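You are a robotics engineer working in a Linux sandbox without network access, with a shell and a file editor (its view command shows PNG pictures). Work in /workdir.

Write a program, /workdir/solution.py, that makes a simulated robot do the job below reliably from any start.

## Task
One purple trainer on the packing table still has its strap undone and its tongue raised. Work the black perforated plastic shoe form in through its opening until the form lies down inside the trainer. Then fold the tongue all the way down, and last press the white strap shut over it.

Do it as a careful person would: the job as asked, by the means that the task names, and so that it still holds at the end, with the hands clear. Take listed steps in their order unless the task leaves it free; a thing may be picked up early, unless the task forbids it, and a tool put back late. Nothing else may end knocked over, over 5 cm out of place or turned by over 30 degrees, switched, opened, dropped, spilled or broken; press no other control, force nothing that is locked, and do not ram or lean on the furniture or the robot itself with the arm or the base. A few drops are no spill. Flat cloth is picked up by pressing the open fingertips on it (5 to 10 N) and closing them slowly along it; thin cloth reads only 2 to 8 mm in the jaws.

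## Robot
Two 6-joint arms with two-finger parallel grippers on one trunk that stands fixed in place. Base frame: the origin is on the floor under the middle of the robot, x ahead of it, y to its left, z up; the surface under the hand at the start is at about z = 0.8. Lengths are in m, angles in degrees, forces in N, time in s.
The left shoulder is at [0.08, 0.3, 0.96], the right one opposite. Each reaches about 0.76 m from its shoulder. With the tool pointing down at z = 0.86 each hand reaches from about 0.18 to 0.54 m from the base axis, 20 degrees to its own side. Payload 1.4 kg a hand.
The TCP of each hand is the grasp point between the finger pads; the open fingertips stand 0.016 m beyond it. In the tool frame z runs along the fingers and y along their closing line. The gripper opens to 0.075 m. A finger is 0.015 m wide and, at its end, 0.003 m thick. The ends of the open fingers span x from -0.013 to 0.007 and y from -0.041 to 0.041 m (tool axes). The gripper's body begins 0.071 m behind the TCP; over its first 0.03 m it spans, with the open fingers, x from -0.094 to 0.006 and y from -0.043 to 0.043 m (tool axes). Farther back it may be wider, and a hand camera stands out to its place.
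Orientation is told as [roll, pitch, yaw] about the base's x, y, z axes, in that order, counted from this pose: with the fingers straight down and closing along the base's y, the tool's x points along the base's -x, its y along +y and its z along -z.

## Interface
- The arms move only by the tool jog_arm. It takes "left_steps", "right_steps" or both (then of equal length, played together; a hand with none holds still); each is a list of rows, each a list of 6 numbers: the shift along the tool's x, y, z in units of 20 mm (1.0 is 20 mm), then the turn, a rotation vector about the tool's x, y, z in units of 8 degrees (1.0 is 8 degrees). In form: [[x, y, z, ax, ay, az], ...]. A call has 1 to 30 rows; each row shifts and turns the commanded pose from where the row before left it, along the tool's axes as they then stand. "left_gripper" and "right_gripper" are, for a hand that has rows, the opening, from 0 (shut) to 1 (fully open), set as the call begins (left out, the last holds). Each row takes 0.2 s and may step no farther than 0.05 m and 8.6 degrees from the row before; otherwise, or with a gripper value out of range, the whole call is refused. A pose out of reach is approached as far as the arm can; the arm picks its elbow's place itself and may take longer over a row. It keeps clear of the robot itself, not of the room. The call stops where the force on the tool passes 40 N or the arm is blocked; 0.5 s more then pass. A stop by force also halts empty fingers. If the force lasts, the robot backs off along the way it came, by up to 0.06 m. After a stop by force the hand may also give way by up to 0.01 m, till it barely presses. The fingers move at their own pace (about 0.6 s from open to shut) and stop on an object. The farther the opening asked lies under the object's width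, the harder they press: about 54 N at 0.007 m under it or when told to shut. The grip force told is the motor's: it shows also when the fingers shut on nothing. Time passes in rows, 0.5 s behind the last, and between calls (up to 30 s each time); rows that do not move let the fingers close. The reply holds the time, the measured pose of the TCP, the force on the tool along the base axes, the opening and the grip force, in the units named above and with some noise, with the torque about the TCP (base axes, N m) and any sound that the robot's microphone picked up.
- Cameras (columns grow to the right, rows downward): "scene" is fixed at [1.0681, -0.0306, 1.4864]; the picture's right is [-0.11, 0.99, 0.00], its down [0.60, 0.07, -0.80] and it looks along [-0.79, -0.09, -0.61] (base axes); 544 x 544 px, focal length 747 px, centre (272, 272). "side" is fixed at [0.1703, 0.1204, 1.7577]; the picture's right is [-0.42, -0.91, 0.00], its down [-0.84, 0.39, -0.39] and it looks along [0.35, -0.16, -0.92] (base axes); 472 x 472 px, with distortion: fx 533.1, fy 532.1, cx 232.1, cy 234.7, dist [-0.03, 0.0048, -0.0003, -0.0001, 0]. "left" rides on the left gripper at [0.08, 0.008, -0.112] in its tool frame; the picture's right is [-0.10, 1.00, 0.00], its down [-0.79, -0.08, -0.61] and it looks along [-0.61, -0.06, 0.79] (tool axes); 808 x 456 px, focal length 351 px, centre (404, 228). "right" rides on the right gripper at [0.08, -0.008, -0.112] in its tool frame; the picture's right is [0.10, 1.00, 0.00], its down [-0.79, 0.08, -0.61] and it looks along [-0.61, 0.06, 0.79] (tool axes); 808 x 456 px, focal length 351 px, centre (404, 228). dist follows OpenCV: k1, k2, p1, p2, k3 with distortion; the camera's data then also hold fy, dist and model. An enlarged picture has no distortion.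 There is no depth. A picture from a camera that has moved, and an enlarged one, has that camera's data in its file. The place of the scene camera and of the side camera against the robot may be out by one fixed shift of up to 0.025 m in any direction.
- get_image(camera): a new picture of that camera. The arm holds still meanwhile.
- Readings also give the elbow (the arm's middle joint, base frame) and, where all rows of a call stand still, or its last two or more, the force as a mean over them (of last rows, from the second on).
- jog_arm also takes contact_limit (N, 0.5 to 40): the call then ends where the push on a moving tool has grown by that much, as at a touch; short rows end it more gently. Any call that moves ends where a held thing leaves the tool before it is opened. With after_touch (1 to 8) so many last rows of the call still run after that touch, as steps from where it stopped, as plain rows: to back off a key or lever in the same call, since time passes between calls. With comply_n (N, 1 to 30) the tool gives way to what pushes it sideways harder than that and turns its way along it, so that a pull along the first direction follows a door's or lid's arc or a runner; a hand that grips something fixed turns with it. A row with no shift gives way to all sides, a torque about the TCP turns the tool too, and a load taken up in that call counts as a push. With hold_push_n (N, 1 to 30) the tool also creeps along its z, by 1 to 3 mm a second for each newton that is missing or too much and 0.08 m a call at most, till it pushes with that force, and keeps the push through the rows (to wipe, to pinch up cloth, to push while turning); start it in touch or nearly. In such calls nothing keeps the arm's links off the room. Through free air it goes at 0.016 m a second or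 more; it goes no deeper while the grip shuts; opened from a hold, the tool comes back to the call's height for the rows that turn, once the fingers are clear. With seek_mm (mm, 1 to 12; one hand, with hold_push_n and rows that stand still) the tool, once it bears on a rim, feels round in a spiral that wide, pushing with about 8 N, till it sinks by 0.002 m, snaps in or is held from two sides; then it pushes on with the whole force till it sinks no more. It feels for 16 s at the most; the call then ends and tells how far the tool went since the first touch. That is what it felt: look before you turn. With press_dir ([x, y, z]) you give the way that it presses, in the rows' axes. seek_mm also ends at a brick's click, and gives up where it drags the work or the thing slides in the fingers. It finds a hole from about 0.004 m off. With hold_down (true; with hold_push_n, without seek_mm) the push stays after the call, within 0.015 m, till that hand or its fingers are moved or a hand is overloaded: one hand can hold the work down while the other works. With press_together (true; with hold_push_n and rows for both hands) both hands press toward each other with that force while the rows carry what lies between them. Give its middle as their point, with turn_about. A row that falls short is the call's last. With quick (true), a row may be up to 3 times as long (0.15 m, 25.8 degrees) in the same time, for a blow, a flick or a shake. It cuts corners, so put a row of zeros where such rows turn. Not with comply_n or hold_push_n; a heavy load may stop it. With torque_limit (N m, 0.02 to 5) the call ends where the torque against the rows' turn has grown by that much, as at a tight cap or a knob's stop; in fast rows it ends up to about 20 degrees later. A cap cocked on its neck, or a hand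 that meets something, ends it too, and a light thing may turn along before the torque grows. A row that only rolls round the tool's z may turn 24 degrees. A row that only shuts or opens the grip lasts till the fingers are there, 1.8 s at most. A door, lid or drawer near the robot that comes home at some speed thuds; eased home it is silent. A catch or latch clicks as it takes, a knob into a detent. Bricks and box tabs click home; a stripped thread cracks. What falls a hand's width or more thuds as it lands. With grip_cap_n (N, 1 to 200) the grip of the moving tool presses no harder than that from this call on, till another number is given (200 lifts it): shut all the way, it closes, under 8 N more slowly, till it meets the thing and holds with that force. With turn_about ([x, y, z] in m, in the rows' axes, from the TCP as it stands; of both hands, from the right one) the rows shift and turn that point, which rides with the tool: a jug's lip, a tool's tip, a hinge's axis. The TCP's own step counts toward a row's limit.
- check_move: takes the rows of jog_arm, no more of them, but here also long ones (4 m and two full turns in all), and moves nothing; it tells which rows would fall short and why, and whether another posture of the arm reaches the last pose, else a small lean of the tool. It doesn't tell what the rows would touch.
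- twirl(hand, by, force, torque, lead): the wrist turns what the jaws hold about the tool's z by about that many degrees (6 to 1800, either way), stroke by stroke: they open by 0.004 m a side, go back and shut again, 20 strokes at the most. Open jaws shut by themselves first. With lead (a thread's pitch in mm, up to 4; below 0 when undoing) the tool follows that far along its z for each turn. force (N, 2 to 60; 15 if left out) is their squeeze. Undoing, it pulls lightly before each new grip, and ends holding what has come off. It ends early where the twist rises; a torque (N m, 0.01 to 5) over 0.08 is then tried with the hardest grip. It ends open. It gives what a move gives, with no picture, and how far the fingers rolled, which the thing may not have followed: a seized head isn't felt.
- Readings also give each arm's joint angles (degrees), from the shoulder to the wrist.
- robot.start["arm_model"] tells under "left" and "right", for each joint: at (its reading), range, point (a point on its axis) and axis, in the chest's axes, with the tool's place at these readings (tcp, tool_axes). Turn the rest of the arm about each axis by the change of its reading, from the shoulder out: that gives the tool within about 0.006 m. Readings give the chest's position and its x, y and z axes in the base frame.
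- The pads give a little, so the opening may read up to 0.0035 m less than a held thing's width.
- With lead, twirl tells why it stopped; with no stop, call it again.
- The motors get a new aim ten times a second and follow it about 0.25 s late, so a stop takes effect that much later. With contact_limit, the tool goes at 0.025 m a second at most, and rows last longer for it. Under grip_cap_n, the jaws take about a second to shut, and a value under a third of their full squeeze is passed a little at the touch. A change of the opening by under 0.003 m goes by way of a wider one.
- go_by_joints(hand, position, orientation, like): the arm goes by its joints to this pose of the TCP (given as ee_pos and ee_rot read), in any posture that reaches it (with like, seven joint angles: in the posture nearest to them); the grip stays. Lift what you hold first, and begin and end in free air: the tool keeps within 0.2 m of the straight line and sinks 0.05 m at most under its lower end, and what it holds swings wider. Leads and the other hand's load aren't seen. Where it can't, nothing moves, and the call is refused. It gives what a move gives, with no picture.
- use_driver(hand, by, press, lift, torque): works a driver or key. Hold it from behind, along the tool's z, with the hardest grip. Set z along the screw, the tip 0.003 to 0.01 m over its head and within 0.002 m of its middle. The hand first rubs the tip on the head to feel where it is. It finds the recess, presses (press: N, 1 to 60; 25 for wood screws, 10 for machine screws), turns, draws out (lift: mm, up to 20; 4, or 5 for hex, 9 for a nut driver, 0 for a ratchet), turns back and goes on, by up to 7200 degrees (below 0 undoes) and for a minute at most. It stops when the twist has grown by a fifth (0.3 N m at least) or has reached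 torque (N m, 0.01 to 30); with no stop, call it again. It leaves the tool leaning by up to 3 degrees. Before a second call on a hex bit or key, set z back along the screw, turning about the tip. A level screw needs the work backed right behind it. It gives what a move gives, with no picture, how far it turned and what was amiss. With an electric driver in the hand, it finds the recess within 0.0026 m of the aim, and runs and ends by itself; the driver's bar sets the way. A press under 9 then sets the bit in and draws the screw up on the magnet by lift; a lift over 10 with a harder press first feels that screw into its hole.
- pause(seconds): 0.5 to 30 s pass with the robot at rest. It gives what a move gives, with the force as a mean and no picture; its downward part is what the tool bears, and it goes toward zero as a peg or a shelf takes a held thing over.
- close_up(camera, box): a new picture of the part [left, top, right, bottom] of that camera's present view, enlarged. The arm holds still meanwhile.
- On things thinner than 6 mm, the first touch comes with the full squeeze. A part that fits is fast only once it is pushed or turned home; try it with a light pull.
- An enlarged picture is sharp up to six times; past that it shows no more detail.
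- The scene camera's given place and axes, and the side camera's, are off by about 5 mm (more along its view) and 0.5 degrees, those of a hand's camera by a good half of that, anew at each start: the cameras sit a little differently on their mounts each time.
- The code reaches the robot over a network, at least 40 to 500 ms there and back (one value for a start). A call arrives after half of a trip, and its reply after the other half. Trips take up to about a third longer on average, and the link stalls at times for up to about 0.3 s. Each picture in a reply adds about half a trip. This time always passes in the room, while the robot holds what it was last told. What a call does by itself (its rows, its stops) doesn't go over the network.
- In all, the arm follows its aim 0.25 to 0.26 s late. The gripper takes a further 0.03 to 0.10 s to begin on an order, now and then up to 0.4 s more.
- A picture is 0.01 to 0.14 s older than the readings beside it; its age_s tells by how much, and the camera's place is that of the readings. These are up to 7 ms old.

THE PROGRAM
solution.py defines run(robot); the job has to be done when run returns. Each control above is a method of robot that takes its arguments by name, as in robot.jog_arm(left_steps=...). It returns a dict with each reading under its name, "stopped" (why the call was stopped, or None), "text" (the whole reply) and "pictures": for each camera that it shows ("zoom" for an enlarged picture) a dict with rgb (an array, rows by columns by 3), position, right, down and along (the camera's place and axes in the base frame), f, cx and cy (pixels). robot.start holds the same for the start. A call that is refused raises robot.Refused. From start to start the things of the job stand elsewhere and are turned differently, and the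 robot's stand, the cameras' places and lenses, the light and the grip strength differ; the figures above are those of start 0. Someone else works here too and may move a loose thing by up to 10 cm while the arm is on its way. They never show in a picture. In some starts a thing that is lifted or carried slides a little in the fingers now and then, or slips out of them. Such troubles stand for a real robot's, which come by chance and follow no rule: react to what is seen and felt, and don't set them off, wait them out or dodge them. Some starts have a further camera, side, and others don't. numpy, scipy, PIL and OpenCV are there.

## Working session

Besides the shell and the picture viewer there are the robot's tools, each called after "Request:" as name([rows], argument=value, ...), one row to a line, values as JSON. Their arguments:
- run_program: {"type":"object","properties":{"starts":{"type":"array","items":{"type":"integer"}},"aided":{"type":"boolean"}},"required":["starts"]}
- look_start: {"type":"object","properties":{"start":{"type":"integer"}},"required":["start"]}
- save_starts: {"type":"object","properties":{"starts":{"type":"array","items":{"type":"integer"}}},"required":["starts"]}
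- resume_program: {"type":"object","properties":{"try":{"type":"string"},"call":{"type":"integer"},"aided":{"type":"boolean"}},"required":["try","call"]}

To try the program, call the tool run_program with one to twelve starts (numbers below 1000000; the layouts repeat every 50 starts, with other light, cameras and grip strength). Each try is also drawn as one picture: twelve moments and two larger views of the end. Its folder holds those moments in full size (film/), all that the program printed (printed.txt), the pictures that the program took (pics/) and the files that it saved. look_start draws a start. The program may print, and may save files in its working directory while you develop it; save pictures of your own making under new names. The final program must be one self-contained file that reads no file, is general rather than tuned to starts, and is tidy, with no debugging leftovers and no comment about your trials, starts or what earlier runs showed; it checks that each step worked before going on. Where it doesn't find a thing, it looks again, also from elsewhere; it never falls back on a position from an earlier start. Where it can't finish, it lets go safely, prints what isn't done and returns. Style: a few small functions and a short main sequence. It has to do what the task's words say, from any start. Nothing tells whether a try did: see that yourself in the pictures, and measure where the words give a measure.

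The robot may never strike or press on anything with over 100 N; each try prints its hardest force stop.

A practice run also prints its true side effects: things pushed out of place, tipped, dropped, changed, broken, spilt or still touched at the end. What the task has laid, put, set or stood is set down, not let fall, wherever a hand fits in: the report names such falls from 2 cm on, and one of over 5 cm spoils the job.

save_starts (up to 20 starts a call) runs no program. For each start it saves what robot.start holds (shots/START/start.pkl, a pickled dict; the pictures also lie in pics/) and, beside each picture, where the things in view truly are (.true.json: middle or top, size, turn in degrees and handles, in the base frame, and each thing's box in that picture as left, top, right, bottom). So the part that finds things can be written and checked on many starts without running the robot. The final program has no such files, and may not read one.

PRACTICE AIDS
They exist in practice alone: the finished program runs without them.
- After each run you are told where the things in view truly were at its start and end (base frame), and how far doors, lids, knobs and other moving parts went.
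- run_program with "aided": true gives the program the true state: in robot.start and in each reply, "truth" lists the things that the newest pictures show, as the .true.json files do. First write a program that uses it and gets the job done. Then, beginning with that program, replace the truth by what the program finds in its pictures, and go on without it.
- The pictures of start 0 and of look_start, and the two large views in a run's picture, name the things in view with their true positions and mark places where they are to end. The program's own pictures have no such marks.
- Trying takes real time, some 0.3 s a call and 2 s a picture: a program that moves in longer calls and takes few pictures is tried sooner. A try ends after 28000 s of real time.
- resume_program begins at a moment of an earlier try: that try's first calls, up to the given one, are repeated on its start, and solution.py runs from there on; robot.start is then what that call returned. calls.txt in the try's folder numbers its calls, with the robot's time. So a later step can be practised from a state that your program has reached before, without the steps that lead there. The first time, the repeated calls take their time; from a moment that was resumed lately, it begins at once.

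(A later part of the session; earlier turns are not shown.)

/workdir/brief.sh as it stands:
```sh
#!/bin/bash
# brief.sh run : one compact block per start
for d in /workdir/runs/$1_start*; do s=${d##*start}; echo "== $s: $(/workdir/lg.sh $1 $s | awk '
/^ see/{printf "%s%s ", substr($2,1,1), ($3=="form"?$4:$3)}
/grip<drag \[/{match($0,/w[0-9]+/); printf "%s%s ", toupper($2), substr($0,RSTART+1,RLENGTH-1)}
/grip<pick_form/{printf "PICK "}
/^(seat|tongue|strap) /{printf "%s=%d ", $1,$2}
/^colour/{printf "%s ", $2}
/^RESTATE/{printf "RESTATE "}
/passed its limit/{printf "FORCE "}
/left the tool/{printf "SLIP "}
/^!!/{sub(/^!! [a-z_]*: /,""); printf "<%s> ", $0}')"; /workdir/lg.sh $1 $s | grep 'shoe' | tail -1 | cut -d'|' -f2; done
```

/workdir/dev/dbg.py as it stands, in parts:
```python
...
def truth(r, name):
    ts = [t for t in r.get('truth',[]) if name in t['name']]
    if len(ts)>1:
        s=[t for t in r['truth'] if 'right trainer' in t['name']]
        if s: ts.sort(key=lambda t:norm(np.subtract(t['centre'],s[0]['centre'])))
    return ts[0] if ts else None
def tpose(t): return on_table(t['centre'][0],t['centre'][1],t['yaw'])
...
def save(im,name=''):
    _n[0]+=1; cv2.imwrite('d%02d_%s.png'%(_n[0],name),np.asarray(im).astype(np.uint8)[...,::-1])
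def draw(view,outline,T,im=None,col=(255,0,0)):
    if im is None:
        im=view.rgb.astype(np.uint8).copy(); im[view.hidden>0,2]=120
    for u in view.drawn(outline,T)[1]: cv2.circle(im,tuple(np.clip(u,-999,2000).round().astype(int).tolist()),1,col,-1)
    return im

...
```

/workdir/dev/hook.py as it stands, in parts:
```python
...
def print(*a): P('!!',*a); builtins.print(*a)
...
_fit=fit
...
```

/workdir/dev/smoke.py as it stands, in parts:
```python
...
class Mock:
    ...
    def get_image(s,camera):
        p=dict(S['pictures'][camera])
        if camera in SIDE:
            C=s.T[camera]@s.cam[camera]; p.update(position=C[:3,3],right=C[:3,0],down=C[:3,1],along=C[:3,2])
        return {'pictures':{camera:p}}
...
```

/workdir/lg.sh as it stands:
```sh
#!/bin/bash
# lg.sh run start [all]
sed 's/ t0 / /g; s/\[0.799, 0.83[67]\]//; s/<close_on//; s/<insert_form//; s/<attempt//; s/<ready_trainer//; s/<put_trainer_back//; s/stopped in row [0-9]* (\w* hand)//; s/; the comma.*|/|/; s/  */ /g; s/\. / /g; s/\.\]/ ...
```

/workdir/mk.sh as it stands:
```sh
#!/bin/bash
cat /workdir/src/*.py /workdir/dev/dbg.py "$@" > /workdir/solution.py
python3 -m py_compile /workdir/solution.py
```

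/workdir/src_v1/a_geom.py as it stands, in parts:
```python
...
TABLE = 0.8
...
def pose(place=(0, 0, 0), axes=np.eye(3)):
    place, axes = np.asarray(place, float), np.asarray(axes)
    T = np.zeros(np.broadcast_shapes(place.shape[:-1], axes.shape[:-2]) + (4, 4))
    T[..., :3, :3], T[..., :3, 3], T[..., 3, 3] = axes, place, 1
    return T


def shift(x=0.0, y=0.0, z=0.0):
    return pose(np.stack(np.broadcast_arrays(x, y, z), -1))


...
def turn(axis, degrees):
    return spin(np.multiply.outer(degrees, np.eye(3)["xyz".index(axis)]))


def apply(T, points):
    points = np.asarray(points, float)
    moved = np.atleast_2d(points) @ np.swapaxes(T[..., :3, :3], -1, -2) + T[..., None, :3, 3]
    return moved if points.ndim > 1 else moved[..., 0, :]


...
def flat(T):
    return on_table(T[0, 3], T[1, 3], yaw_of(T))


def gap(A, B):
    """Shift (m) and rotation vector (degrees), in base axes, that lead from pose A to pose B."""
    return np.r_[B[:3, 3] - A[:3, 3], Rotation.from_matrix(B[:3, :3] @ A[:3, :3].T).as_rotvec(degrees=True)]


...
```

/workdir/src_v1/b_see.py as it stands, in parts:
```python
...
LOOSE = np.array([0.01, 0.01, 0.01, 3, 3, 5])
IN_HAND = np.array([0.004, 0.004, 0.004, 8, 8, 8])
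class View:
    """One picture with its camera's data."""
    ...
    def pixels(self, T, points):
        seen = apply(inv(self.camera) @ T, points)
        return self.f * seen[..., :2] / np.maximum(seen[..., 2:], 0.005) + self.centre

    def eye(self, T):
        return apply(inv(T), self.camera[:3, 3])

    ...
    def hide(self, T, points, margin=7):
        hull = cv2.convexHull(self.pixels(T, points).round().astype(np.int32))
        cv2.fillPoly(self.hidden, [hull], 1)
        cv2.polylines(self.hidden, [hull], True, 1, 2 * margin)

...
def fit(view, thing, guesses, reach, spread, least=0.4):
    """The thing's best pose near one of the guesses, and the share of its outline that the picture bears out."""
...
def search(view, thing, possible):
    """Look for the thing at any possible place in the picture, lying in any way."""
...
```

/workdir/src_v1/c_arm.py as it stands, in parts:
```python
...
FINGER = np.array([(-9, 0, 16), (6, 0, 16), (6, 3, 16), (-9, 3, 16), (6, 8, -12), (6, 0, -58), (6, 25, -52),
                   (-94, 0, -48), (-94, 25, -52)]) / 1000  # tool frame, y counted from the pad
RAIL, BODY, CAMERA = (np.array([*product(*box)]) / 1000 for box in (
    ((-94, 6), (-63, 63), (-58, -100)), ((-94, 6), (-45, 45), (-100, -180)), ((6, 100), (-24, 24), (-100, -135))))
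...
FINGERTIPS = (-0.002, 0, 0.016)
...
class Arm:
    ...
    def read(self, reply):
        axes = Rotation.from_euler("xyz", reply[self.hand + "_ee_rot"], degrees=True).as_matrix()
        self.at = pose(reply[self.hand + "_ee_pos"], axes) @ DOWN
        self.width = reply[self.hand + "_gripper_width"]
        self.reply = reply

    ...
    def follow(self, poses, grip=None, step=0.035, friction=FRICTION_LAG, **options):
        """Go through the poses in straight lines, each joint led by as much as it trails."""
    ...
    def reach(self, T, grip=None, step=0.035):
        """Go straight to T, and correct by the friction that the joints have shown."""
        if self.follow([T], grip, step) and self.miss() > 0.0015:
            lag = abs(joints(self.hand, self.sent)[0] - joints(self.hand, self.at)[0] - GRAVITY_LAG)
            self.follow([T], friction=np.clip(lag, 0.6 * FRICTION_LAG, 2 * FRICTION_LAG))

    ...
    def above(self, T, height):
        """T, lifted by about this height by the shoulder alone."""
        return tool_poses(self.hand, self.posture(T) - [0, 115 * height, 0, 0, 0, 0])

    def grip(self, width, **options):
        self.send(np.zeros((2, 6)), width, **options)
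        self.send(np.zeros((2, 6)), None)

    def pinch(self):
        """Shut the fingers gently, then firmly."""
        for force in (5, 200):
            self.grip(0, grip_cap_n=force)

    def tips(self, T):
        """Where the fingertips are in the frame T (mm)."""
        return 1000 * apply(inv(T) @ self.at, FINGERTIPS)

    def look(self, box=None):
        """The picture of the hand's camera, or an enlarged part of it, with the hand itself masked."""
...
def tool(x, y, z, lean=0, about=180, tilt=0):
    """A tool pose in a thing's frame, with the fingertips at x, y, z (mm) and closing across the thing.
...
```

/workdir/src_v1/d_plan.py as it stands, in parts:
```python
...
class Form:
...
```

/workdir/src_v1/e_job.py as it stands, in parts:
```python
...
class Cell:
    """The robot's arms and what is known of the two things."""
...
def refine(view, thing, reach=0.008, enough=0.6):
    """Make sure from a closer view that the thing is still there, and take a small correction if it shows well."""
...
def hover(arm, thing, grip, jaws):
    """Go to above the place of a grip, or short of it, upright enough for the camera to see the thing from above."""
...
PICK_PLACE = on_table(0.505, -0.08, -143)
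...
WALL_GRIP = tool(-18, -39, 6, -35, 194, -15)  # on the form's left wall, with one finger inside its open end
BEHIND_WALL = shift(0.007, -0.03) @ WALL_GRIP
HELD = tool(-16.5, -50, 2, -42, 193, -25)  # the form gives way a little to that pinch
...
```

Request:
run_program(starts=[28,29], aided=true)

```text
start 28: the program ran to its end; ended at 273 s after 131 calls; force stops 0; side effects: none; picture: runs/067_start28/film.png
truly, at the start (base frame, m): small shoe form middle [0.493, 0.041, 0.818], turned -97.0 degrees; small purple right trainer middle [0.568, -0.181, 0.852], turned 146.0 degrees; shoe tongue middle [0.549, -0.207, 0.903], turned to 75.0 degrees (shut 0.0, open 75.0); hook-and-loop strap middle [0.616, -0.217, 0.882], turned to 88.0 degrees (shut 0.0, open 88.0); outer side of the collar middle [0.563, -0.137, 0.871], turned to -0.0 degrees (shut 0.0, open 28.0); inner side of the collar middle [0.61, -0.168, 0.871], turned to -0.0 degrees (shut 0.0, open 28.0); strap end middle [0.632, -0.228, 0.936], turned to 70.4 degrees (shut 0.0, open 70.0); check card middle [0.73, 0.19, 0.8], turned -88.0 degrees; outer side of the collar middle [0.765, -0.379, 0.871], turned to -0.0 degrees (shut 0.0, open 28.0); crepe rubber block middle [0.71, 0.06, 0.81], turned -78.0 degrees; small purple left trainer middle [0.801, -0.405, 0.852], turned -86.0 degrees; top drawer middle [0.662, 0.58, 0.661], slid to 0.0 (shut 0.0, open 0.415)
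truly, at the end (base frame, m): small shoe form middle [0.552, -0.203, 0.84], turned 145.0 degrees; small purple right trainer middle [0.559, -0.196, 0.852], turned 146.0 degrees; shoe tongue middle [0.561, -0.191, 0.879], turned to -0.0 degrees (shut 0.0, open 75.0); hook-and-loop strap middle [0.572, -0.207, 0.883], turned to -0.0 degrees (shut 0.0, open 88.0); strap end middle [0.531, -0.18, 0.869], turned to -0.0 degrees (shut 0.0, open 70.0)
truly, parts that move: shoe tongue turns from 0 (shut) to 75 (open) degrees: 75 at the start, -0 to 75 on the way, -0 at the end; hook-and-loop strap turns from 0 (shut) to 88 (open) degrees: 88 at the start, -0 to 88 on the way, -0 at the end; outer side of the collar turns from 0 (shut) to 28 (open) degrees: -0 at the start, -0 to -0 on the way, -0 at the end; inner side of the collar turns from 0 (shut) to 28 (open) degrees: -0 at the start, -0 to -0 on the way, -0 at the end; strap end turns from 0 (shut) to 70 (open) degrees: 70.4 at the start, -0 to 70.4 on the way, -0 at the end; outer side of the collar turns from 0 (shut) to 28 (open) degrees: -0 at the start, -0 to -0 on the way, -0 at the end; top drawer slides from 0 (shut) to 415 (open) mm: 0 at the start, 0 to 0 on the way, 0 at the end; shoe box lid turns from 0 (shut) to 125 (open) degrees: 108 at the start, 108 to 108 on the way, 108 at the end

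start 29: the program ran to its end; ended at 562 s after 304 calls; force stops 0; side effects: none; picture: runs/067_start29/film.png
truly, at the start (base frame, m): small shoe form middle [0.494, 0.022, 0.818], turned 58.0 degrees; small purple right trainer middle [0.668, -0.175, 0.852], turned -165.0 degrees; shoe tongue middle [0.676, -0.207, 0.903], turned to 75.0 degrees (shut 0.0, open 75.0); hook-and-loop strap middle [0.726, -0.162, 0.882], turned to 88.0 degrees (shut 0.0, open 88.0); outer side of the collar middle [0.631, -0.151, 0.871], turned to -0.0 degrees (shut 0.0, open 28.0); inner side of the collar middle [0.685, -0.135, 0.871], turned to -0.0 degrees (shut 0.0, open 28.0); check card middle [0.73, 0.19, 0.8], turned -88.0 degrees; outer side of the collar middle [0.765, -0.379, 0.871], turned to -0.0 degrees (shut 0.0, open 28.0); strap end middle [0.746, -0.157, 0.936], turned to 70.4 degrees (shut 0.0, open 70.0); inner side of the collar middle [0.77, -0.435, 0.871], turned to -0.0 degrees (shut 0.0, open 28.0); crepe rubber block middle [0.71, 0.06, 0.81], turned -78.0 degrees; strap end middle [0.802, -0.373, 0.869], turned to -0.0 degrees (shut 0.0, open 70.0); shoe tongue middle [0.797, -0.405, 0.879], turned to -0.0 degrees (shut 0.0, open 75.0); small purple left trainer middle [0.801, -0.405, 0.852], turned -86.0 degrees; hook-and-loop strap middle [0.805, -0.422, 0.883], turned to -0.0 degrees (shut 0.0, open 88.0); top drawer middle [0.662, 0.58, 0.661], slid to 0.0 (shut 0.0, open 0.415)
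truly, at the end (base frame, m): small shoe form middle [0.658, -0.193, 0.84], turned -162.0 degrees; small purple right trainer middle [0.658, -0.185, 0.852], turned -162.0 degrees; shoe tongue middle [0.656, -0.181, 0.879], turned to -0.0 degrees (shut 0.0, open 75.0); hook-and-loop strap middle [0.675, -0.182, 0.883], turned to -0.0 degrees (shut 0.0, open 88.0)
truly, parts that move: shoe tongue turns from 0 (shut) to 75 (open) degrees: 75 at the start, 75 to 75 on the way, 75 at the end; hook-and-loop strap turns from 0 (shut) to 88 (open) degrees: 88 at the start, 88 to 88 on the way, 88 at the end; outer side of the collar turns from 0 (shut) to 28 (open) degrees: -0 at the start, -0 to -0 on the way, -0 at the end; inner side of the collar turns from 0 (shut) to 28 (open) degrees: -0 at the start, -0 to -0 on the way, -0 at the end; outer side of the collar turns from 0 (shut) to 28 (open) degrees: -0 at the start, -0 to -0 on the way, -0 at the end; strap end turns from 0 (shut) to 70 (open) degrees: 70.4 at the start, 70.4 to 70.4 on the way, 70.4 at the end; inner side of the collar turns from 0 (shut) to 28 (open) degrees: -0 at the start, -0 to -0 on the way, -0 at the end; strap end turns from 0 (shut) to 70 (open) degrees: -0 at the start, -0 to -0 on the way, -0 at the end
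insert_form: the shoe form is not where it was
insert_form: the shoe form does not get to its place
insert_form: the shoe form is not at its place
put_trainer_back: a finger came down on the trainer
put_trainer_back: a finger came down on the trainer
put_trainer_back: a finger came down on the trainer
put_trainer_back: a finger came down on the trainer
put_trainer_back: a finger came down on the trainer
```

```bash
cd /workdir && ./brief.sh 067; ./lg.sh 067 29 | sed 's/shoe \[.5[0-9]* -.3[0-9]*\] -\?1[0-9]* //' | awk '/^seat/{skip=1} /^strap/{skip=0} !skip' | cut -c1-165
```

```text
== 28: t.95 t.78 t.83 R8 f.96 f1.00 f.75 L52 t.81 purple f.94 f.85 t.72 t.73 f.86 t.82 black SLIP seat=57 t.81 black tongue=89 strap=87 t.71 Z.82 purple t.74 Z.81 purple strap=97 t.68 Z.78 white t.82 t.66 R69 t.87 
 shoe [.559 -.196] 146 form [2 10 40] y-1 t2 [.819 .86] tg -0 st -0.0
== 29: t.97 t.90 t.82 R6 f1.00 f1.00 f.12 <the form is not where it was> f1.00 f1.00 f.86 L50 SLIP f1.00 f.93 L49 SLIP f1.00 f.93 R53 f1.00 f.79 L52 SLIP f1.00 f.84 L52 SLIP f1.00 f.79 L50 SLIP <the form does not get to its place> t.77 purple f.92 <the form is not at its place> t.86 t.76 R7 f.97 f.96 R52 t.63 Z.88 purple f.94 f.85 t.82 t.81 f.96 t.89 black seat=61 t.87 black tongue=91 strap=89 t.79 purple t.81 purple strap=100 t.78 white t.73 Z.71 t.59 <a finger came down on the trainer> t.71 Z.68 t.56 <a finger came down on the trainer> t.71 Z.71 t.57 <a finger came down on the trainer> t.69 Z.67 t.55 <a finger came down on the trainer> t.72 Z.71 t.55 <a finger came down on the trainer> t.84 t.84 R8 t.85 
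 shoe [.658 -.185] -162 form [2 8 40] y0 t2 [.819 .86] tg -0 st -0.0
 see trainer .97 [-16.7 -1 -0.6 0.1 0.1 0.9]
plan right w .011 cost 6.9 to [.505 -.33 ] 178.0
22s r travel<hover [3.7 0.9 0.3] w41 F2 | shoe [.668 -.175] -165 form [117 -235 18] y-137 
 see trainer .90 [2.4 3.9 -9 2 -0.4 0.2]
 see trainer .82 [2.5 5.8 -8.2 1.9 -0.5 0.1]
31s r grip<drag [-3.9 -0.4 1.4] w6 F2 | shoe [.675 -.17 .858] -160 t11 form [104 -242 18] y-142 co 25.1
35s r drag<bring [-0.1 -0.6 -0.7] w6 F-1 | shoe [.509 -.329 .858] -176 t9 form [-10 -351 18] y-126 co 27.1
37s r grip<drag<bring [0.1 -0.5 -0.6] w41 F-0 | form [-54 -345 18] y-133 
 see form 1.00 [-15.9 0.3 -0.3 0 -0 -0.1]
plan left w .0515 cost 1.4 to [.51 .05] 158.0
 see form 1.00 [-4 15.9 -7.3 0.3 0.1 -5.6]
57s l drag<bring [-0.7 1.4 -3.5] w75 F0 | form [-38 -311 18] y-134 [0.8 .836]
58s l reach<drag [0.7 -0.1 4.7] w75 F2 | form [-15 -261 18] y-138 
 see form .12 [0.7 122.9 -7.4 0.3 0 -0.1]
!! insert_form: the form is not where it was
 see form 1.00 [-15.4 0.5 -0.3 0 -0 -0.5]
plan left w .0515 cost 1.4 to [.51 .05] 162.0
 see form 1.00 [1.2 16.7 -6.2 0.5 -0.1 -5.7]
 see form .86 [0.1 13.6 -7.5 0.6 -0 -4.6]
90s l grip<drag [1 0.9 0.8] w50 F0 | form [-16 -262 18] y-139 
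93s l drag<bring [0 0 0] w39 F-1 : the held thing left the tool| form [-78 -299 18] y-139 
95s l grip<drag<bring [-1.3 -2.2 0.9] w74 F-0 | 
plan left w .0515 cost 1.4 to [.51 .05] 162.0
 see form 1.00 [-2.5 13.3 -9.5 2.4 1.2 -4.1]
 see form .93 [1.3 10.6 -7.1 2.4 1.1 -3.8]
112s l grip<drag [1.8 -0.9 5.1] w49 F-0 | form [-81 -299 19] y-138 t3 [.799 .839]
115s l drag<bring [0 0 0] w39 F1 : the held thing left the tool| form [-97 -352 18] y-105 
118s l grip<drag<bring [-2.7 1.2 -2.8] w75 F0 | 
plan right w .0515 cost 1 to [.51 .05] 173.0
 see form 1.00 [2.2 -2 -2.8 -0.5 -0.2 -0.5]
 see form .93 [3.9 -2.5 -2.1 -0.5 -0.2 -0.8]
150s r grip<drag [-1.3 1.1 1.9] w53 F2 | form [-98 -351 18] y-104 t1 
155s r drag<bring [-1.2 4.1 4.6] w52 F0 | form [-71 -373 19] y-17 t3 [.799 .839]
158s r grip<drag<bring [-1.9 4.8 4.9] w75 F-0 | form [-70 -374 18] y-16 
plan left w .0515 cost 1 to [.505 -.08 ] -143.0
 see form 1.00 [2.3 15 -3.3 0.5 0 -4.6]
 see form .79 [2.1 8 -6 0.6 0 -4.5]
191s l grip<drag [-3.8 1.8 1.2] w52 F2 | form [-63 -374 18] y-15 
194s l drag<bring [0 0 0] w43 F1 : the held thing left the tool| form [-81 -327 18] y24 
196s l grip<drag<bring [-0.2 -0.2 0.1] w75 F0 | 
plan left w .0515 cost 1 to [.505 -.08 ] -143.0
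 see form 1.00 [-4.4 13.7 -11.5 1.2 0.3 -4.4]
 see form .84 [0.5 10.5 -11.3 1.2 0.3 -4.1]
215s l grip<drag [0.3 -0.5 2.7] w52 F1 | form [-81 -324 18] y24 
216s l drag<bring [0 0 0] w46 F1 : the held thing left the tool| form [-78 -317 18] y25 
218s l grip<drag<bring [0.7 1.2 1.2] w74 F0 | form [-81 -314 18] y27 
plan left w .0515 cost 1 to [.505 -.08 ] -143.0
 see form 1.00 [-2 13 -9.3 1.1 0.3 -4.6]
 see form .79 [-0.3 8.8 -10.7 1.2 0.3 -3.9]
237s l grip<drag [0.9 2.6 3.2] w50 F1 | form [-84 -311 18] y24 
240s l drag<bring [0 0 0] w40 F-0 : the held thing left the tool| form [-68 -221 18] y29 
242s l grip<drag<bring [-0.5 -0.4 0.5] w75 F-1 | 
!! insert_form: the form does not get to its place
264s r grip<survey<survey [2.3 4 2.7] w75 F-2 | 
 see trainer .77 [-4.9 -3.6 -5.3 -0.6 1.8 -0.8]
rgb purple [91 83 129] .24
colour purple
 see form .92 [4.3 -2.2 1.4 0.3 0.6 -1 ]
!! insert_form: the form is not at its place
plan right w .011 cost 0.3 to [.505 -.33 ] 178.0
 see trainer .86 [-2.8 -3.8 -4.8 0.1 1 -0.7]
 see trainer .76 [-2.9 -2 -4.3 -0.1 1 -0.7]
288s r grip<drag [0 3.8 0.5] w7 F1 | form [-82 -210 18] y23 co 9.0
290s r drag<bring [5.3 2.4 -0.2] w7 F-2 | form [-31 -223 18] y34 co 9.5
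293s r grip<drag<bring [5.3 1.9 0.1] w41 F0 | form [-31 -222 18] y34 
plan right w .0515 cost 0 to [.505 -.08 ] -143.0
 see form .97 [1.8 -3 -1.7 -0.6 0.5 -0.7]
 see form .96 [2 -1.5 -1.2 -0.6 0.5 -0.6]
311s r grip<drag [0.5 3.6 4.1] w52 F2 | form [-35 -225 18] y34 
312s r drag<bring [4.7 3.4 6.1] w51 F0 | form [-14 -246 18] y33 
315s r grip<drag<bring [5 3 5.9] w75 F0 | 
323s r grip<survey<survey [4.7 4 3.1] w75 F-4 | 
 see trainer .63 [-4.8 -3.9 -7.1 -1.3 1.4 -1.4]
 see Ztrainer .88 [-4.1 -7.6 -3.9 -1 1.3 -0.9]
rgb purple [67 60 94] .24
colour purple
 see form .94 [4.5 -1.9 0.6 -0.6 -0.4 -1.2]
 see form .85 [4.7 -0.9 1.8 -0.5 -0.4 -0.8]
338s r pick_form<fetch_form [0.6 2.7 2.5] w18 F-1 | form [-22 -236 18] y31 
341s r grip<pinch<pick_form [0.8 3.5 2 ] w1 F1 | form [-28 -240 19] y32 t1 [0.8 .839]
343s r grip<pinch<pick_form [0.8 3.6 2 ] w1 F-1 | 
346s r carry_form<fetch_form [0.2 3.2 1.6] w1 F-3 | form [-17 -247 143] y26 t14 [.912 .975]
350s r lead_form<carry_form [1.7 2.8 1.1] w1 F-4 | form [-49 -64 157] y-9 t33 [.911 1.003]
 see trainer .82 [-2.1 -5.3 -3.8 -1 1.3 -0.8]
351s r lead_form<carry_form [1.3 2.6 1.7] w1 F-4 | form [-50 -65 158] y-9 t33 [.911 1.004]
 see trainer .81 [-1.9 -4 -3.5 -1 1.3 -0.5]
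 see form .96 [3.3 6.2 141.7 35.9 -4 2.3]
362s r lead_form<carry_form [6.9 8.3 5.6] w1 F3 | form [-2 10 59] y-1 t26 [.818 0.9]
364s r grip<carry_form<fetch_form [6.7 7.4 5.3] w10 F2 | form [-2 14 56] y1 t22 [.818 .894]
369s r lead_form<carry_form [2.4 3.9 1.8] w10 F-1 | form [2 6 40] y-1 t2 [.819 .86]
376s r grip<survey<survey [2.6 3.2 2.9] w75 F0 | 
 see trainer .89 [-5 -5.6 -4.6 -0.7 1.6 -0.9]
rgb black [71 72 86] .07
colour black
379s r grip<press<press [2.6 3.1 2.9] w16 F-0 | 
strap 89
422s r grip<survey<survey [5.5 3.5 2.4] w75 F-0 | 
 see trainer .79 [-3.6 -4.5 -4.4 -1.1 0.8 -0.8]
rgb purple [162 152 232] .23
colour purple
426s r grip<survey<survey [2.9 3 5.8] w75 F3 | 
 see trainer .81 [-3.6 1.6 -11.5 0.6 0.8 -0.7]
rgb purple [144 135 212] .24
colour purple
429s r grip<press<press [4 2.7 -0.5] w0 F1 | 
442s r trace<press [-6 -1 100] w0 F17 | form [2 7 40] y0 t2 [.819 .86] tg -0 st -0.0
strap 100
451s r grip<survey<survey [5.8 4.3 2.7] w75 F-2 | 
 see trainer .78 [-4.2 0.3 -8.8 0.2 1 -0.6]
rgb white [255 254 254] .00
colour white
plan right w .011 cost 3.3 to [.661 -.179] -166.0
 see trainer .73 [0.4 -1.5 -4.2 -0.9 -0.1 -1.6]
 see Ztrainer .71 [0.2 -1.9 -4.4 -1 0.1 -1.5]
 see trainer .59 [1.1 -3.8 -3.3 -0.7 -0.2 -1.6]
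469s r grip<drag<bring [11.3 4.1 16.5] w41 F5 | 
471s r drag<bring [3.5 4.3 2.9] w41 F-1 | form [2 7 40] y0 t2 [.819 .86] tg -0 st -0.0
!! put_trainer_back: a finger came down on the trainer
plan right w .011 cost 3.3 to [.661 -.18 ] -166.0
 see trainer .71 [0.9 -4.9 -7 -0.8 -0.9 -2.7]
 see Ztrainer .68 [0 -3.3 -4.1 -0.8 0 -1.3]
477s r reach<drag [1.9 3.7 2.6] w41 F1 | form [1 7 40] y0 t2 [.819 .86] tg -0 st -0.0
 see trainer .56 [3.1 -6.4 -6 -0.7 -1 -1.3]
482s r grip<drag<bring [12.2 3.8 17 ] w41 F5 | form [1 6 40] y0 t2 [.819 .86] tg -0 st -0.0
484s r drag<bring [1.1 2.1 -1.7] w41 F-3 | form [2 7 40] y0 t2 [.819 .86] tg -0 st -0.0
!! put_trainer_back: a finger came down on the trainer
plan right w .011 cost 3.3 to [.66 -.18] -166.0
 see trainer .71 [2 -3.5 -6.6 -0.5 -1 -1.9]
 see Ztrainer .71 [0.3 -3.4 -3.8 -1.1 -0 -1.2]
 see trainer .57 [3.5 -5.8 -6.3 -0.5 -1.1 -1.3]
494s r grip<drag<bring [11.5 4.8 16.9] w41 F4 | 
496s r drag<bring [1.2 3.8 3.2] w41 F-3 | form [1 7 40] y0 t2 [.819 .86] tg -0 st -0.0
!! put_trainer_back: a finger came down on the trainer
plan right w .011 cost 3.3 to [.661 -.18 ] -166.0
 see trainer .69 [1.3 -3.6 -4.2 -0.9 -0.3 -1.5]
 see Ztrainer .67 [0.7 -3.9 -3.5 -1.2 0.2 -1.4]
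 see trainer .55 [1.9 -5.1 -3.7 -0.9 -0.4 -1.6]
507s r grip<drag<bring [11 5.1 17.2] w41 F6 | 
509s r drag<bring [2.3 3.5 2.2] w41 F-1 | form [2 7 40] y-1 t2 [.819 .86] tg -0 st -0.0
!! put_trainer_back: a finger came down on the trainer
plan right w .011 cost 3.3 to [.661 -.18 ] -166.0
 see trainer .72 [0.5 -2.9 -5.3 -0.5 -0.1 -1.7]
 see Ztrainer .71 [-0.5 -4.3 -3.4 -1.5 0.2 -2 ]
514s r reach<drag [2.2 6 3.7] w41 F-1 | form [1 7 40] y0 t2 [.819 .86] tg -0 st -0.0
 see trainer .55 [1.8 -4.3 -4.7 -0.4 -0.2 -0.7]
520s r grip<drag<bring [11.9 4.3 17.4] w41 F5 | 
522s r drag<bring [2.3 6 1.7] w41 F-0 | form [1 7 40] y-1 t2 [.819 .86] tg -0 st -0.0
!! put_trainer_back: a finger came down on the trainer
plan right w .011 cost 8.7 to [.651 -.19 ] -168.0
 see trainer .84 [0.8 -2.4 -3.4 -0.9 0.4 -1.2]
 see trainer .84 [1.1 -1.5 -3.2 -0.9 0.4 -1.4]
540s r grip<drag [2 7 3.1] w8 F2 | form [1 7 40] y-1 t2 [.819 .86] tg -0 st -0 ci 0.4
543s r drag<bring [-2.5 1.8 4.4] w9 F-0 | shoe [.655 -.187 .855] -162 t4 form [0 7 42] y-1 t5 [.82 .865] tg -0 st -0.0
546s r grip<drag<bring [3.8 2.1 11.1] w40 F-0 | shoe [.658 -.185] -162 form [2 8 40] y0 t2 [.819 .86] tg -0 st -0.0
 see trainer .85 [-0 0.3 -5.7 0.7 0.9 -0.2]
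```

```bash
cd /workdir && cat > dev/t19.py <<'E'
import sys,json,glob
exec(''.join(open(f).read() for f in sorted(glob.glob('/workdir/src/*.py'))))
from PIL import Image
def load(f):
    j=json.load(open(f[:-3]+'json')); j['rgb']=np.array(Image.open(f).convert('RGB')); return j
CAM=pose((0.08,-0.008,-0.112),np.c_[(0.0995,0.995,0),(-0.789,0.079,-0.609),(-0.606,0.061,0.793)])
if __name__=='__main__':
  tiles=[]
  for f in sys.argv[1:]:
    v=View(load(f)); at=v.camera@inv(CAM); im=v.rgb.astype(np.uint8).copy()
    for side in (-1,1):
        v.hide(at,(FINGER+[0,.009,0])*[1,side,1])
    v.hide(at,RAIL)
    F=at@inv(BEHIND_WALL); F[2,3]-=.012
    s,T=fit(v,Form(),[F],.015,LOOSE)
    print(f[-25:],'%.2f'%s,(1000*apply(inv(T)@at,FINGERTIPS)).round(1),gap(F,T)[3:].round(1))
    im=cv2.resize(im,None,fx=3,fy=3,interpolation=cv2.INTER_CUBIC)
    px=lambda T,p:(v.pixels(T,p)*3+1).round().astype(np.int32)
    for side in (-1,1):
        cv2.polylines(im,[cv2.convexHull(px(at,(FINGER+[0,.009,0])*[1,side,1]))],True,(255,0,0),1)
        for G in (BEHIND_WALL,WALL_GRIP): cv2.polylines(im,[px(T@G,((FINGER+[0,.009,0])*[1,side,1])[:4])],True,(0,200,0),1)
    tiles.append(im[300:750,1050:1450])
  Image.fromarray(np.hstack(tiles)).save('/tmp/m.png')
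E
python3 dev/t19.py runs/066_start28/pics/{062,123}_right.png runs/066_start29/pics/{135,193}_right.png; for r in 055 059 060 061 062 063 067; do ./brief.sh $r; done | grep -o '[LR][45][0-9] \(SLIP\)\?' | sed 's/[0-9]//g' | sort | uniq -c
```

```text
tart28/pics/062_right.png 0.84 [-16.1 -72.4  13. ] [0.7 0.5 0.1]
tart28/pics/123_right.png 0.85 [-17.  -70.9  13.6] [1.1 0.5 0.6]
tart29/pics/135_right.png 0.84 [-12.4 -73.3  11.2] [0.5 0.6 0.1]
tart29/pics/193_right.png 0.92 [-16.  -75.7  13. ] [ 0.8  0.3 -0. ]
     60 L 
     12 L SLIP
     14 R 
```

View /tmp/m.png

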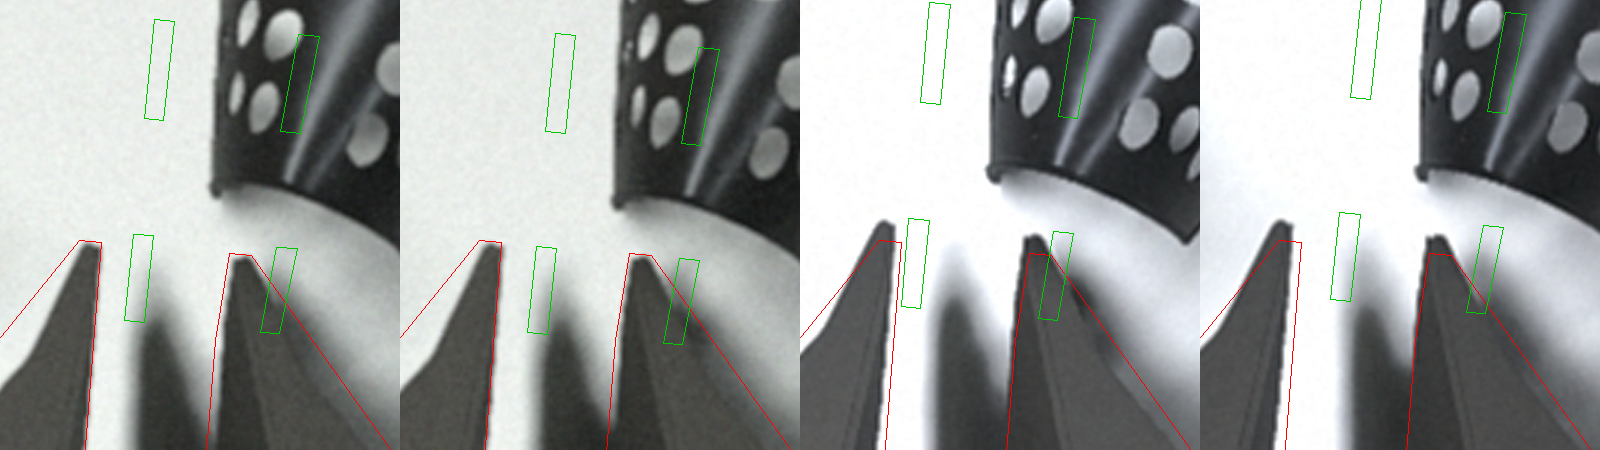

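```bash
cd /workdir && cat > dev/e28.py <<'E'
def run(robot):
    cell=Cell(robot); a=cell.right
    f=truth(robot.start,'form'); builtins.print(f and (f['centre'],f['yaw'],f['tilt']),a.width,a.tips(np.eye(4)).round())
    v=a.look(); s,T=_fit(v,cell.form,[a.at@inv(HELD)],.012,IN_HAND); builtins.print('%.2f'%s,a.tips(T).round(),gap(T,a.at@inv(HELD))[3:].round())
    save(v.rgb,'h')
E
./mk.sh dev/hook.py dev/e28.py; sed -n '46,56p' runs/066_start28/calls.txt | tr '\n' ';'
```

```text
46 111.6 s jog_arm;47 112.6 s jog_arm;48 112.8 s get_image;49 114.7 s jog_arm;50 117.4 s jog_arm;51 119.2 s jog_arm;52 120.4 s jog_arm;53 121.5 s jog_arm;54 122.6 s jog_arm;55 125.5 s jog_arm;56 129.0 s jog_arm;
```

Request:
resume_program(try="066_start28", call=55, aided=true)

```text
start 28: the program ran to its end; ended at 127 s after 5 calls; force stops 0; side effects: shoe p was pushed out of place; form l is still touched; picture: runs/068_start28/film.png
truly, at the start (base frame, m): small shoe form middle [0.493, 0.041, 0.818], turned -97.0 degrees; small purple right trainer middle [0.568, -0.181, 0.852], turned 146.0 degrees; shoe tongue middle [0.549, -0.207, 0.903], turned to 75.0 degrees (shut 0.0, open 75.0); hook-and-loop strap middle [0.616, -0.217, 0.882], turned to 88.0 degrees (shut 0.0, open 88.0); outer side of the collar middle [0.563, -0.137, 0.871], turned to -0.0 degrees (shut 0.0, open 28.0); inner side of the collar middle [0.61, -0.168, 0.871], turned to -0.0 degrees (shut 0.0, open 28.0); strap end middle [0.632, -0.228, 0.936], turned to 70.4 degrees (shut 0.0, open 70.0); check card middle [0.73, 0.19, 0.8], turned -88.0 degrees; outer side of the collar middle [0.765, -0.379, 0.871], turned to -0.0 degrees (shut 0.0, open 28.0); crepe rubber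 block middle [0.71, 0.06, 0.81], turned -78.0 degrees; small purple left trainer middle [0.801, -0.405, 0.852], turned -86.0 degrees; top drawer middle [0.662, 0.58, 0.661], slid to 0.0 (shut 0.0, open 0.415)
truly, at the end (base frame, m): small shoe form middle [0.51, -0.06, 0.903], turned -129.0 degrees; small purple right trainer middle [0.512, -0.329, 0.852], turned -175.0 degrees; shoe tongue middle [0.514, -0.361, 0.903], turned to 75.0 degrees (shut 0.0, open 75.0); hook-and-loop strap middle [0.572, -0.326, 0.882], turned to 88.0 degrees (shut 0.0, open 88.0); outer side of the collar middle [0.481, -0.298, 0.871], turned to -0.0 degrees (shut 0.0, open 28.0); inner side of the collar middle [0.537, -0.293, 0.871], turned to -0.0 degrees (shut 0.0, open 28.0); crepe rubber block middle [0.71, 0.06, 0.81], turned -78.0 degrees; strap end middle [0.592, -0.325, 0.936], turned to 70.4 degrees (shut 0.0, open 70.0); check card middle [0.73, 0.19, 0.8], turned -88.0 degrees; nail brush middle [0.83, 0.07, 0.816], turned -10.0 degrees; shoe box middle [0.86, -0.16, 0.855], turned -180.0 degrees
truly, parts that move: shoe tongue turns from 0 (shut) to 75 (open) degrees: 75 at the start, 75 to 75 on the way, 75 at the end; hook-and-loop strap turns from 0 (shut) to 88 (open) degrees: 88 at the start, 88 to 88 on the way, 88 at the end; outer side of the collar turns from 0 (shut) to 28 (open) degrees: -0 at the start, -0 to -0 on the way, -0 at the end; inner side of the collar turns from 0 (shut) to 28 (open) degrees: -0 at the start, -0 to -0 on the way, -0 at the end; strap end turns from 0 (shut) to 70 (open) degrees: 70.4 at the start, 70.4 to 70.4 on the way, 70.4 at the end; outer side of the collar turns from 0 (shut) to 28 (open) degrees: -0 at the start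, -0 to -0 on the way, -0 at the end; top drawer slides from 0 (shut) to 415 (open) mm: 0 at the start, 0 to 0 on the way, 0 at the end; shoe box lid turns from 0 (shut) to 125 (open) degrees: 108 at the start, 108 to 108 on the way, 108 at the end
([0.509, -0.06, 0.903], -129.0, 54) 0.0004 [491. -32. 942.]
0.24 [-15. -54.   3.] [0. 2. 1.]
```

Request:
resume_program(try="066_start28", call=54, aided=true)

```text
start 28: the program ran to its end; ended at 124 s after 5 calls; force stops 0; side effects: shoe p was pushed out of place; form l is still touched; picture: runs/069_start28/film.png
truly, at the start (base frame, m): small shoe form middle [0.493, 0.041, 0.818], turned -97.0 degrees; small purple right trainer middle [0.568, -0.181, 0.852], turned 146.0 degrees; shoe tongue middle [0.549, -0.207, 0.903], turned to 75.0 degrees (shut 0.0, open 75.0); hook-and-loop strap middle [0.616, -0.217, 0.882], turned to 88.0 degrees (shut 0.0, open 88.0); outer side of the collar middle [0.563, -0.137, 0.871], turned to -0.0 degrees (shut 0.0, open 28.0); inner side of the collar middle [0.61, -0.168, 0.871], turned to -0.0 degrees (shut 0.0, open 28.0); strap end middle [0.632, -0.228, 0.936], turned to 70.4 degrees (shut 0.0, open 70.0); check card middle [0.73, 0.19, 0.8], turned -88.0 degrees; outer side of the collar middle [0.765, -0.379, 0.871], turned to -0.0 degrees (shut 0.0, open 28.0); crepe rubber block middle [0.71, 0.06, 0.81], turned -78.0 degrees; small purple left trainer middle [0.801, -0.405, 0.852], turned -86.0 degrees; top drawer middle [0.662, 0.58, 0.661], slid to 0.0 (shut 0.0, open 0.415)
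truly, at the end (base frame, m): small shoe form middle [0.517, -0.087, 0.819], turned -142.0 degrees; small purple right trainer middle [0.512, -0.329, 0.852], turned -175.0 degrees; shoe tongue middle [0.514, -0.361, 0.903], turned to 75.0 degrees (shut 0.0, open 75.0); hook-and-loop strap middle [0.572, -0.326, 0.882], turned to 88.0 degrees (shut 0.0, open 88.0); crepe rubber block middle [0.71, 0.06, 0.81], turned -78.0 degrees; inner side of the collar middle [0.537, -0.293, 0.871], turned to -0.0 degrees (shut 0.0, open 28.0); outer side of the collar middle [0.481, -0.298, 0.871], turned to -0.0 degrees (shut 0.0, open 28.0); strap end middle [0.592, -0.325, 0.936], turned to 70.4 degrees (shut 0.0, open 70.0); check card middle [0.73, 0.19, 0.8], turned -88.0 degrees; nail brush middle [0.83, 0.07, 0.816], turned -10.0 degrees; shoe box middle [0.86, -0.16, 0.855], turned -180.0 degrees; outer side of the collar middle [0.765, -0.379, 0.871], turned to -0.0 degrees (shut 0.0, open 28.0)
truly, parts that move: shoe tongue turns from 0 (shut) to 75 (open) degrees: 75 at the start, 75 to 75 on the way, 75 at the end; hook-and-loop strap turns from 0 (shut) to 88 (open) degrees: 88 at the start, 88 to 88 on the way, 88 at the end; outer side of the collar turns from 0 (shut) to 28 (open) degrees: -0 at the start, -0 to -0 on the way, -0 at the end; inner side of the collar turns from 0 (shut) to 28 (open) degrees: -0 at the start, -0 to -0 on the way, -0 at the end; strap end turns from 0 (shut) to 70 (open) degrees: 70.4 at the start, 70.4 to 70.4 on the way, 70.4 at the end; outer side of the collar turns from 0 (shut) to 28 (open) degrees: -0 at the start, -0 to -0 on the way, -0 at the end; top drawer slides from 0 (shut) to 415 (open) mm: 0 at the start, 0 to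 0 on the way, 0 at the end; shoe box lid turns from 0 (shut) to 125 (open) degrees: 108 at the start, 108 to 108 on the way, 108 at the end
([0.517, -0.087, 0.819], -142.0, 1) 0.0004 [498. -39. 808.]
0.92 [-15. -52.   2.] [-6.  0.  3.]
```

```bash
cd /workdir && for d in runs/05[5-9]_start* runs/06[0-3]_start* runs/067*; do r=${d#runs/}; r=${r%%_*}; s=${d##*start}; grep -h 'pick_form' $d/log.txt | python3 -c "
import sys,re,numpy as np
P=[]
for l in sys.stdin:
    m=re.search(r'form \[([^\]]*)\] y(-?\d+) t(\d+)',l); w=re.search(r' w(\d+) ',l)
    if m: P.append(np.r_[np.array(m[1].split(),float),float(m[2]),float(m[3])])
if len(P)>1:
    d=P[-1]-P[0]; a=np.radians(P[0][3]); print('%s:%d,%d,w%s'%('$s',d[0]*np.cos(a)+d[1]*np.sin(a),-d[0]*np.sin(a)+d[1]*np.cos(a),w[1]),end='  ')
"; done
```

```text
55:-8,0,w1  65:0,-1,w0  66:-1,0,w1  67:-5,13,w0  68:-1,0,w0  69:0,0,w0  101:-3,-1,w0  103:-3,0,w0  104:-3,0,w1  107:-4,0,w1  109:0,2,w0  113:-3,0,w1  105:-1,-1,w0  106:-3,0,w0  110:-4,10,w0  112:-2,0,w1  114:-3,0,w0  118:-3,2,w1  100:0,0,w0  102:-2,0,w0  108:-3,14,w1  111:-3,13,w0  116:-6,0,w0  160:-1,0,w0  104:-4,0,w0  105:-4,1,w1  115:-3,-1,w1  117:-3,0,w0  160:1,-1,w0  119:-5,0,w0  201:0,1,w1  202:-3,0,w1  203:-2,0,w0  206:0,0,w1  207:-3,-1,w1  208:-3,8,w0  209:-1,0,w0  28:-4,0,w0  29:-7,0,w1  
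```

```bash
cd /workdir && cat > dev/e29.py <<'E'
VARS=[(-35,194,-15,.018,0.001)]*8+[(-45,194,-15,.018,0.001)]*6+[(-45,194,-22,.018,0.001)]*6
def run(robot):
    cell=Cell(robot); a=cell.right; f=cell.form
    t=truth(robot.start,'form'); f.pose=tpose(t); f.lost=False
    rng=np.random.default_rng(0)
    for lean,about,tilt,jaws,lift in VARS:
      try:
        G=tool(-18,-39,6,lean,about,tilt); B=shift(.007,-.03)@G; H=tool(-16.5,-50,2,lean-4,193,-25)
        hover(a,f,G,jaws)
        a.reach(a.above(f.pose@B,.012)); refine(a.look(),f)
        a.follow([shift(z=-0.012)@f.pose@B],step=.005)
        level=shift(z=a.at[2,3]-(f.pose@B)[2,3]+lift)@f.pose
        a.follow([level@B,level@G],step=.004); a.pinch()
        def meas():
            v=a.look(); s,T=_fit(v,f,[a.at@inv(H)],.012,IN_HAND); save(draw(v,f.outline,T),'h')
            return '%.2f %s %s t%s'%(s,a.tips(T).round().astype(int),gap(inv(T)@a.at,H)[3:].round().astype(int),truth(a.reply,'form')['tilt'])
        m0=meas(); w=a.width
        a.follow([shift(z=.003)@a.at,shift(z=.035)@f.pose@H,shift(z=.13)@f.pose@turn('x',-15)@H],step=.015)
        m1=meas()
        builtins.print(lean,tilt,'w%.1f'%(w*1e3),m0,'|',m1,file=_log2,flush=True)
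        back=shift(*rng.uniform(-.012,.012,2),f.pose[2,3]-TABLE)@PICK_PLACE@turn('z',rng.uniform(-6,6))
        a.follow([shift(z=.035)@back@H,shift(z=.004)@back@H],step=.012); a.grip(.02); a.follow([back@B],step=.006); f.pose=flat(back)
      except Unfinished as e:
        builtins.print(e,file=_log2,flush=True); f.pose=tpose(truth(robot.get_image(camera='scene'),'form'))
_log2=open('res.txt','w')
E
./mk.sh dev/hook.py dev/e29.py
```

```text
(no output)
```

Request:
resume_program(try="066_start28", call=47, aided=true)

```text
start 28: the program ran to its end; ended at 391 s after 188 calls; force stops 0; side effects: shoe p was pushed out of place; picture: runs/070_start28/film.png
truly, at the start (base frame, m): small shoe form middle [0.493, 0.041, 0.818], turned -97.0 degrees; small purple right trainer middle [0.568, -0.181, 0.852], turned 146.0 degrees; shoe tongue middle [0.549, -0.207, 0.903], turned to 75.0 degrees (shut 0.0, open 75.0); hook-and-loop strap middle [0.616, -0.217, 0.882], turned to 88.0 degrees (shut 0.0, open 88.0); outer side of the collar middle [0.563, -0.137, 0.871], turned to -0.0 degrees (shut 0.0, open 28.0); inner side of the collar middle [0.61, -0.168, 0.871], turned to -0.0 degrees (shut 0.0, open 28.0); strap end middle [0.632, -0.228, 0.936], turned to 70.4 degrees (shut 0.0, open 70.0); check card middle [0.73, 0.19, 0.8], turned -88.0 degrees; outer side of the collar middle [0.765, -0.379, 0.871], turned to -0.0 degrees (shut 0.0, open 28.0); crepe rubber block middle [0.71, 0.06, 0.81], turned -78.0 degrees; small purple left trainer middle [0.801, -0.405, 0.852], turned -86.0 degrees; top drawer middle [0.662, 0.58, 0.661], slid to 0.0 (shut 0.0, open 0.415)
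truly, at the end (base frame, m): small shoe form middle [0.507, -0.099, 0.818], turned -119.0 degrees; small purple right trainer middle [0.512, -0.329, 0.852], turned -175.0 degrees; shoe tongue middle [0.514, -0.361, 0.903], turned to 75.0 degrees (shut 0.0, open 75.0); hook-and-loop strap middle [0.572, -0.326, 0.882], turned to 88.0 degrees (shut 0.0, open 88.0); outer side of the collar middle [0.481, -0.298, 0.871], turned to -0.0 degrees (shut 0.0, open 28.0); inner side of the collar middle [0.537, -0.293, 0.871], turned to -0.0 degrees (shut 0.0, open 28.0); crepe rubber block middle [0.71, 0.06, 0.81], turned -78.0 degrees; strap end middle [0.592, -0.325, 0.936], turned to 70.4 degrees (shut 0.0, open 70.0); check card middle [0.73, 0.19, 0.8], turned -88.0 degrees; nail brush middle [0.83, 0.07, 0.816], turned -10.0 degrees; shoe box middle [0.86, -0.16, 0.855], turned -180.0 degrees
truly, parts that move: shoe tongue turns from 0 (shut) to 75 (open) degrees: 75 at the start, 75 to 75 on the way, 75 at the end; hook-and-loop strap turns from 0 (shut) to 88 (open) degrees: 88 at the start, 88 to 88 on the way, 88 at the end; outer side of the collar turns from 0 (shut) to 28 (open) degrees: -0 at the start, -0 to -0 on the way, -0 at the end; inner side of the collar turns from 0 (shut) to 28 (open) degrees: -0 at the start, -0 to -0 on the way, -0 at the end; strap end turns from 0 (shut) to 70 (open) degrees: 70.4 at the start, 70.4 to 70.4 on the way, 70.4 at the end; outer side of the collar turns from 0 (shut) to 28 (open) degrees: -0 at the start, -0 to -0 on the way, -0 at the end; top drawer slides from 0 (shut) to 415 (open) mm: 0 at the start, 0 to 0 on the way, 0 at the end; shoe box lid turns from 0 (shut) to 125 (open) degrees: 108 at the start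, 108 to 108 on the way, 108 at the end
```

```bash
cd /workdir && cat runs/070_start28/res.txt | sed 's/  */ /g'
```

```text
-35 -15 w0.1 0.92 [-15 -51 1] [-6 4 -1] t2 | 0.33 [-17 -56 1] [ 0 -1 0] t33
-35 -15 w0.9 0.94 [-15 -51 2] [-6 5 -1] t2 | 0.21 [-15 -57 1] [ 1 1 -1] t43
-35 -15 w0.4 0.92 [-13 -53 4] [-6 6 -2] t1 | 0.92 [-13 -53 6] [-4 6 -3] t16
-35 -15 w0.1 0.94 [-14 -52 3] [-6 5 -2] t1 | 1.00 [-13 -50 6] [-4 7 -3] t16
-35 -15 w0.4 0.94 [-15 -51 3] [-7 4 -1] t1 | 0.94 [-14 -51 2] [-7 5 -1] t16
-35 -15 w0.3 0.94 [-13 -55 4] [-7 6 -2] t1 | 0.94 [-12 -54 6] [-5 7 -3] t16
-35 -15 w0.9 0.92 [-14 -52 3] [-7 5 -1] t2 | 0.26 [-14 -55 6] [ 4 3 -2] t33
-35 -15 w0.3 0.94 [-14 -55 2] [-9 4 -1] t2 | 0.92 [-12 -54 6] [-5 7 -2] t15
-45 -15 w0.4 0.63 [-11 -42 4] [-2 1 -5] t1 | 0.62 [-13 -47 4] [-9 3 0] t19
a place is out of the arm's reach
a place is out of the arm's reach
a place is out of the arm's reach
a place is out of the arm's reach
a place is out of the arm's reach
a place is out of the arm's reach
a place is out of the arm's reach
a place is out of the arm's reach
a place is out of the arm's reach
a place is out of the arm's reach
a place is out of the arm's reach
```

```bash
cd /workdir && for d in runs/04[5-9]_start* runs/05*_start* runs/06[0-3]_start* runs/067*; do s=${d##*start}; [ -f $d/log.txt ] && grep -h 'carry_form' $d/log.txt | grep -v 'grip<' | head -3 | grep -o 'y-\?[0-9]* t[0-9]*' | sed 's/.* t//' | tr '\n' ',' | sed "s/^/$s:/; s/,$/ /"; done; echo; ls runs/070_start28/*_h.png | tr '\n' ' ' | sed 's/runs.070_start28.//g'; python3 - <<'E'
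from PIL import Image
import glob
fs=sorted(glob.glob('/workdir/runs/070_start28/*_h.png'))[:16]
im=Image.new('RGB',(1600,500))
for k,f in enumerate(fs): im.paste(Image.open(f).crop((370,130,490,280)).resize((200,250),Image.LANCZOS),(k//2*200,k%2*250))
im.save('/tmp/m.png')
E
```

```text
54:12,29,23 57:13,30,22 60:18,33,5 64:14,32,25 50:12,33,31 52:15,33,26 55:15,32,29 59:14,34,33 60:18,34,29 63:11,30,26 55:15,33,28 65:13,33,33 66:11,31,27 67:15,33,31 68:11,28,25 69:10,29,34 101:16,34,29 103:15,32,30 104:12,30,26 107:13,31,28 109:13,34,31 113:11,30,27 105:15,33,28 106:12,31,26 110:18,34,34 112:12,34,36 114:14,32,29 118:11,28,24 100:13,34,34 102:15,33,33 108:15,32,32 111:14,34,34 116:10,30,30 160:18,36,36 104:14,32,32 105:16,32,32 115:12,31,31 116:10,30,30 117:16,37,37 160:17,32,32 119:13,33,33 201:16,34,34 202:16,33,33 203:15,33,33 206:15,35,35 207:13,30,30 208:15,32,32 209:14,34,34 28:14,32,32 29:14,33,33 
d03_h.png d04_h.png d07_h.png d08_h.png d11_h.png d12_h.png d15_h.png d16_h.png d19_h.png d20_h.png d23_h.png d24_h.png d27_h.png d28_h.png d31_h.png d32_h.png d35_h.png d36_h.png 
```

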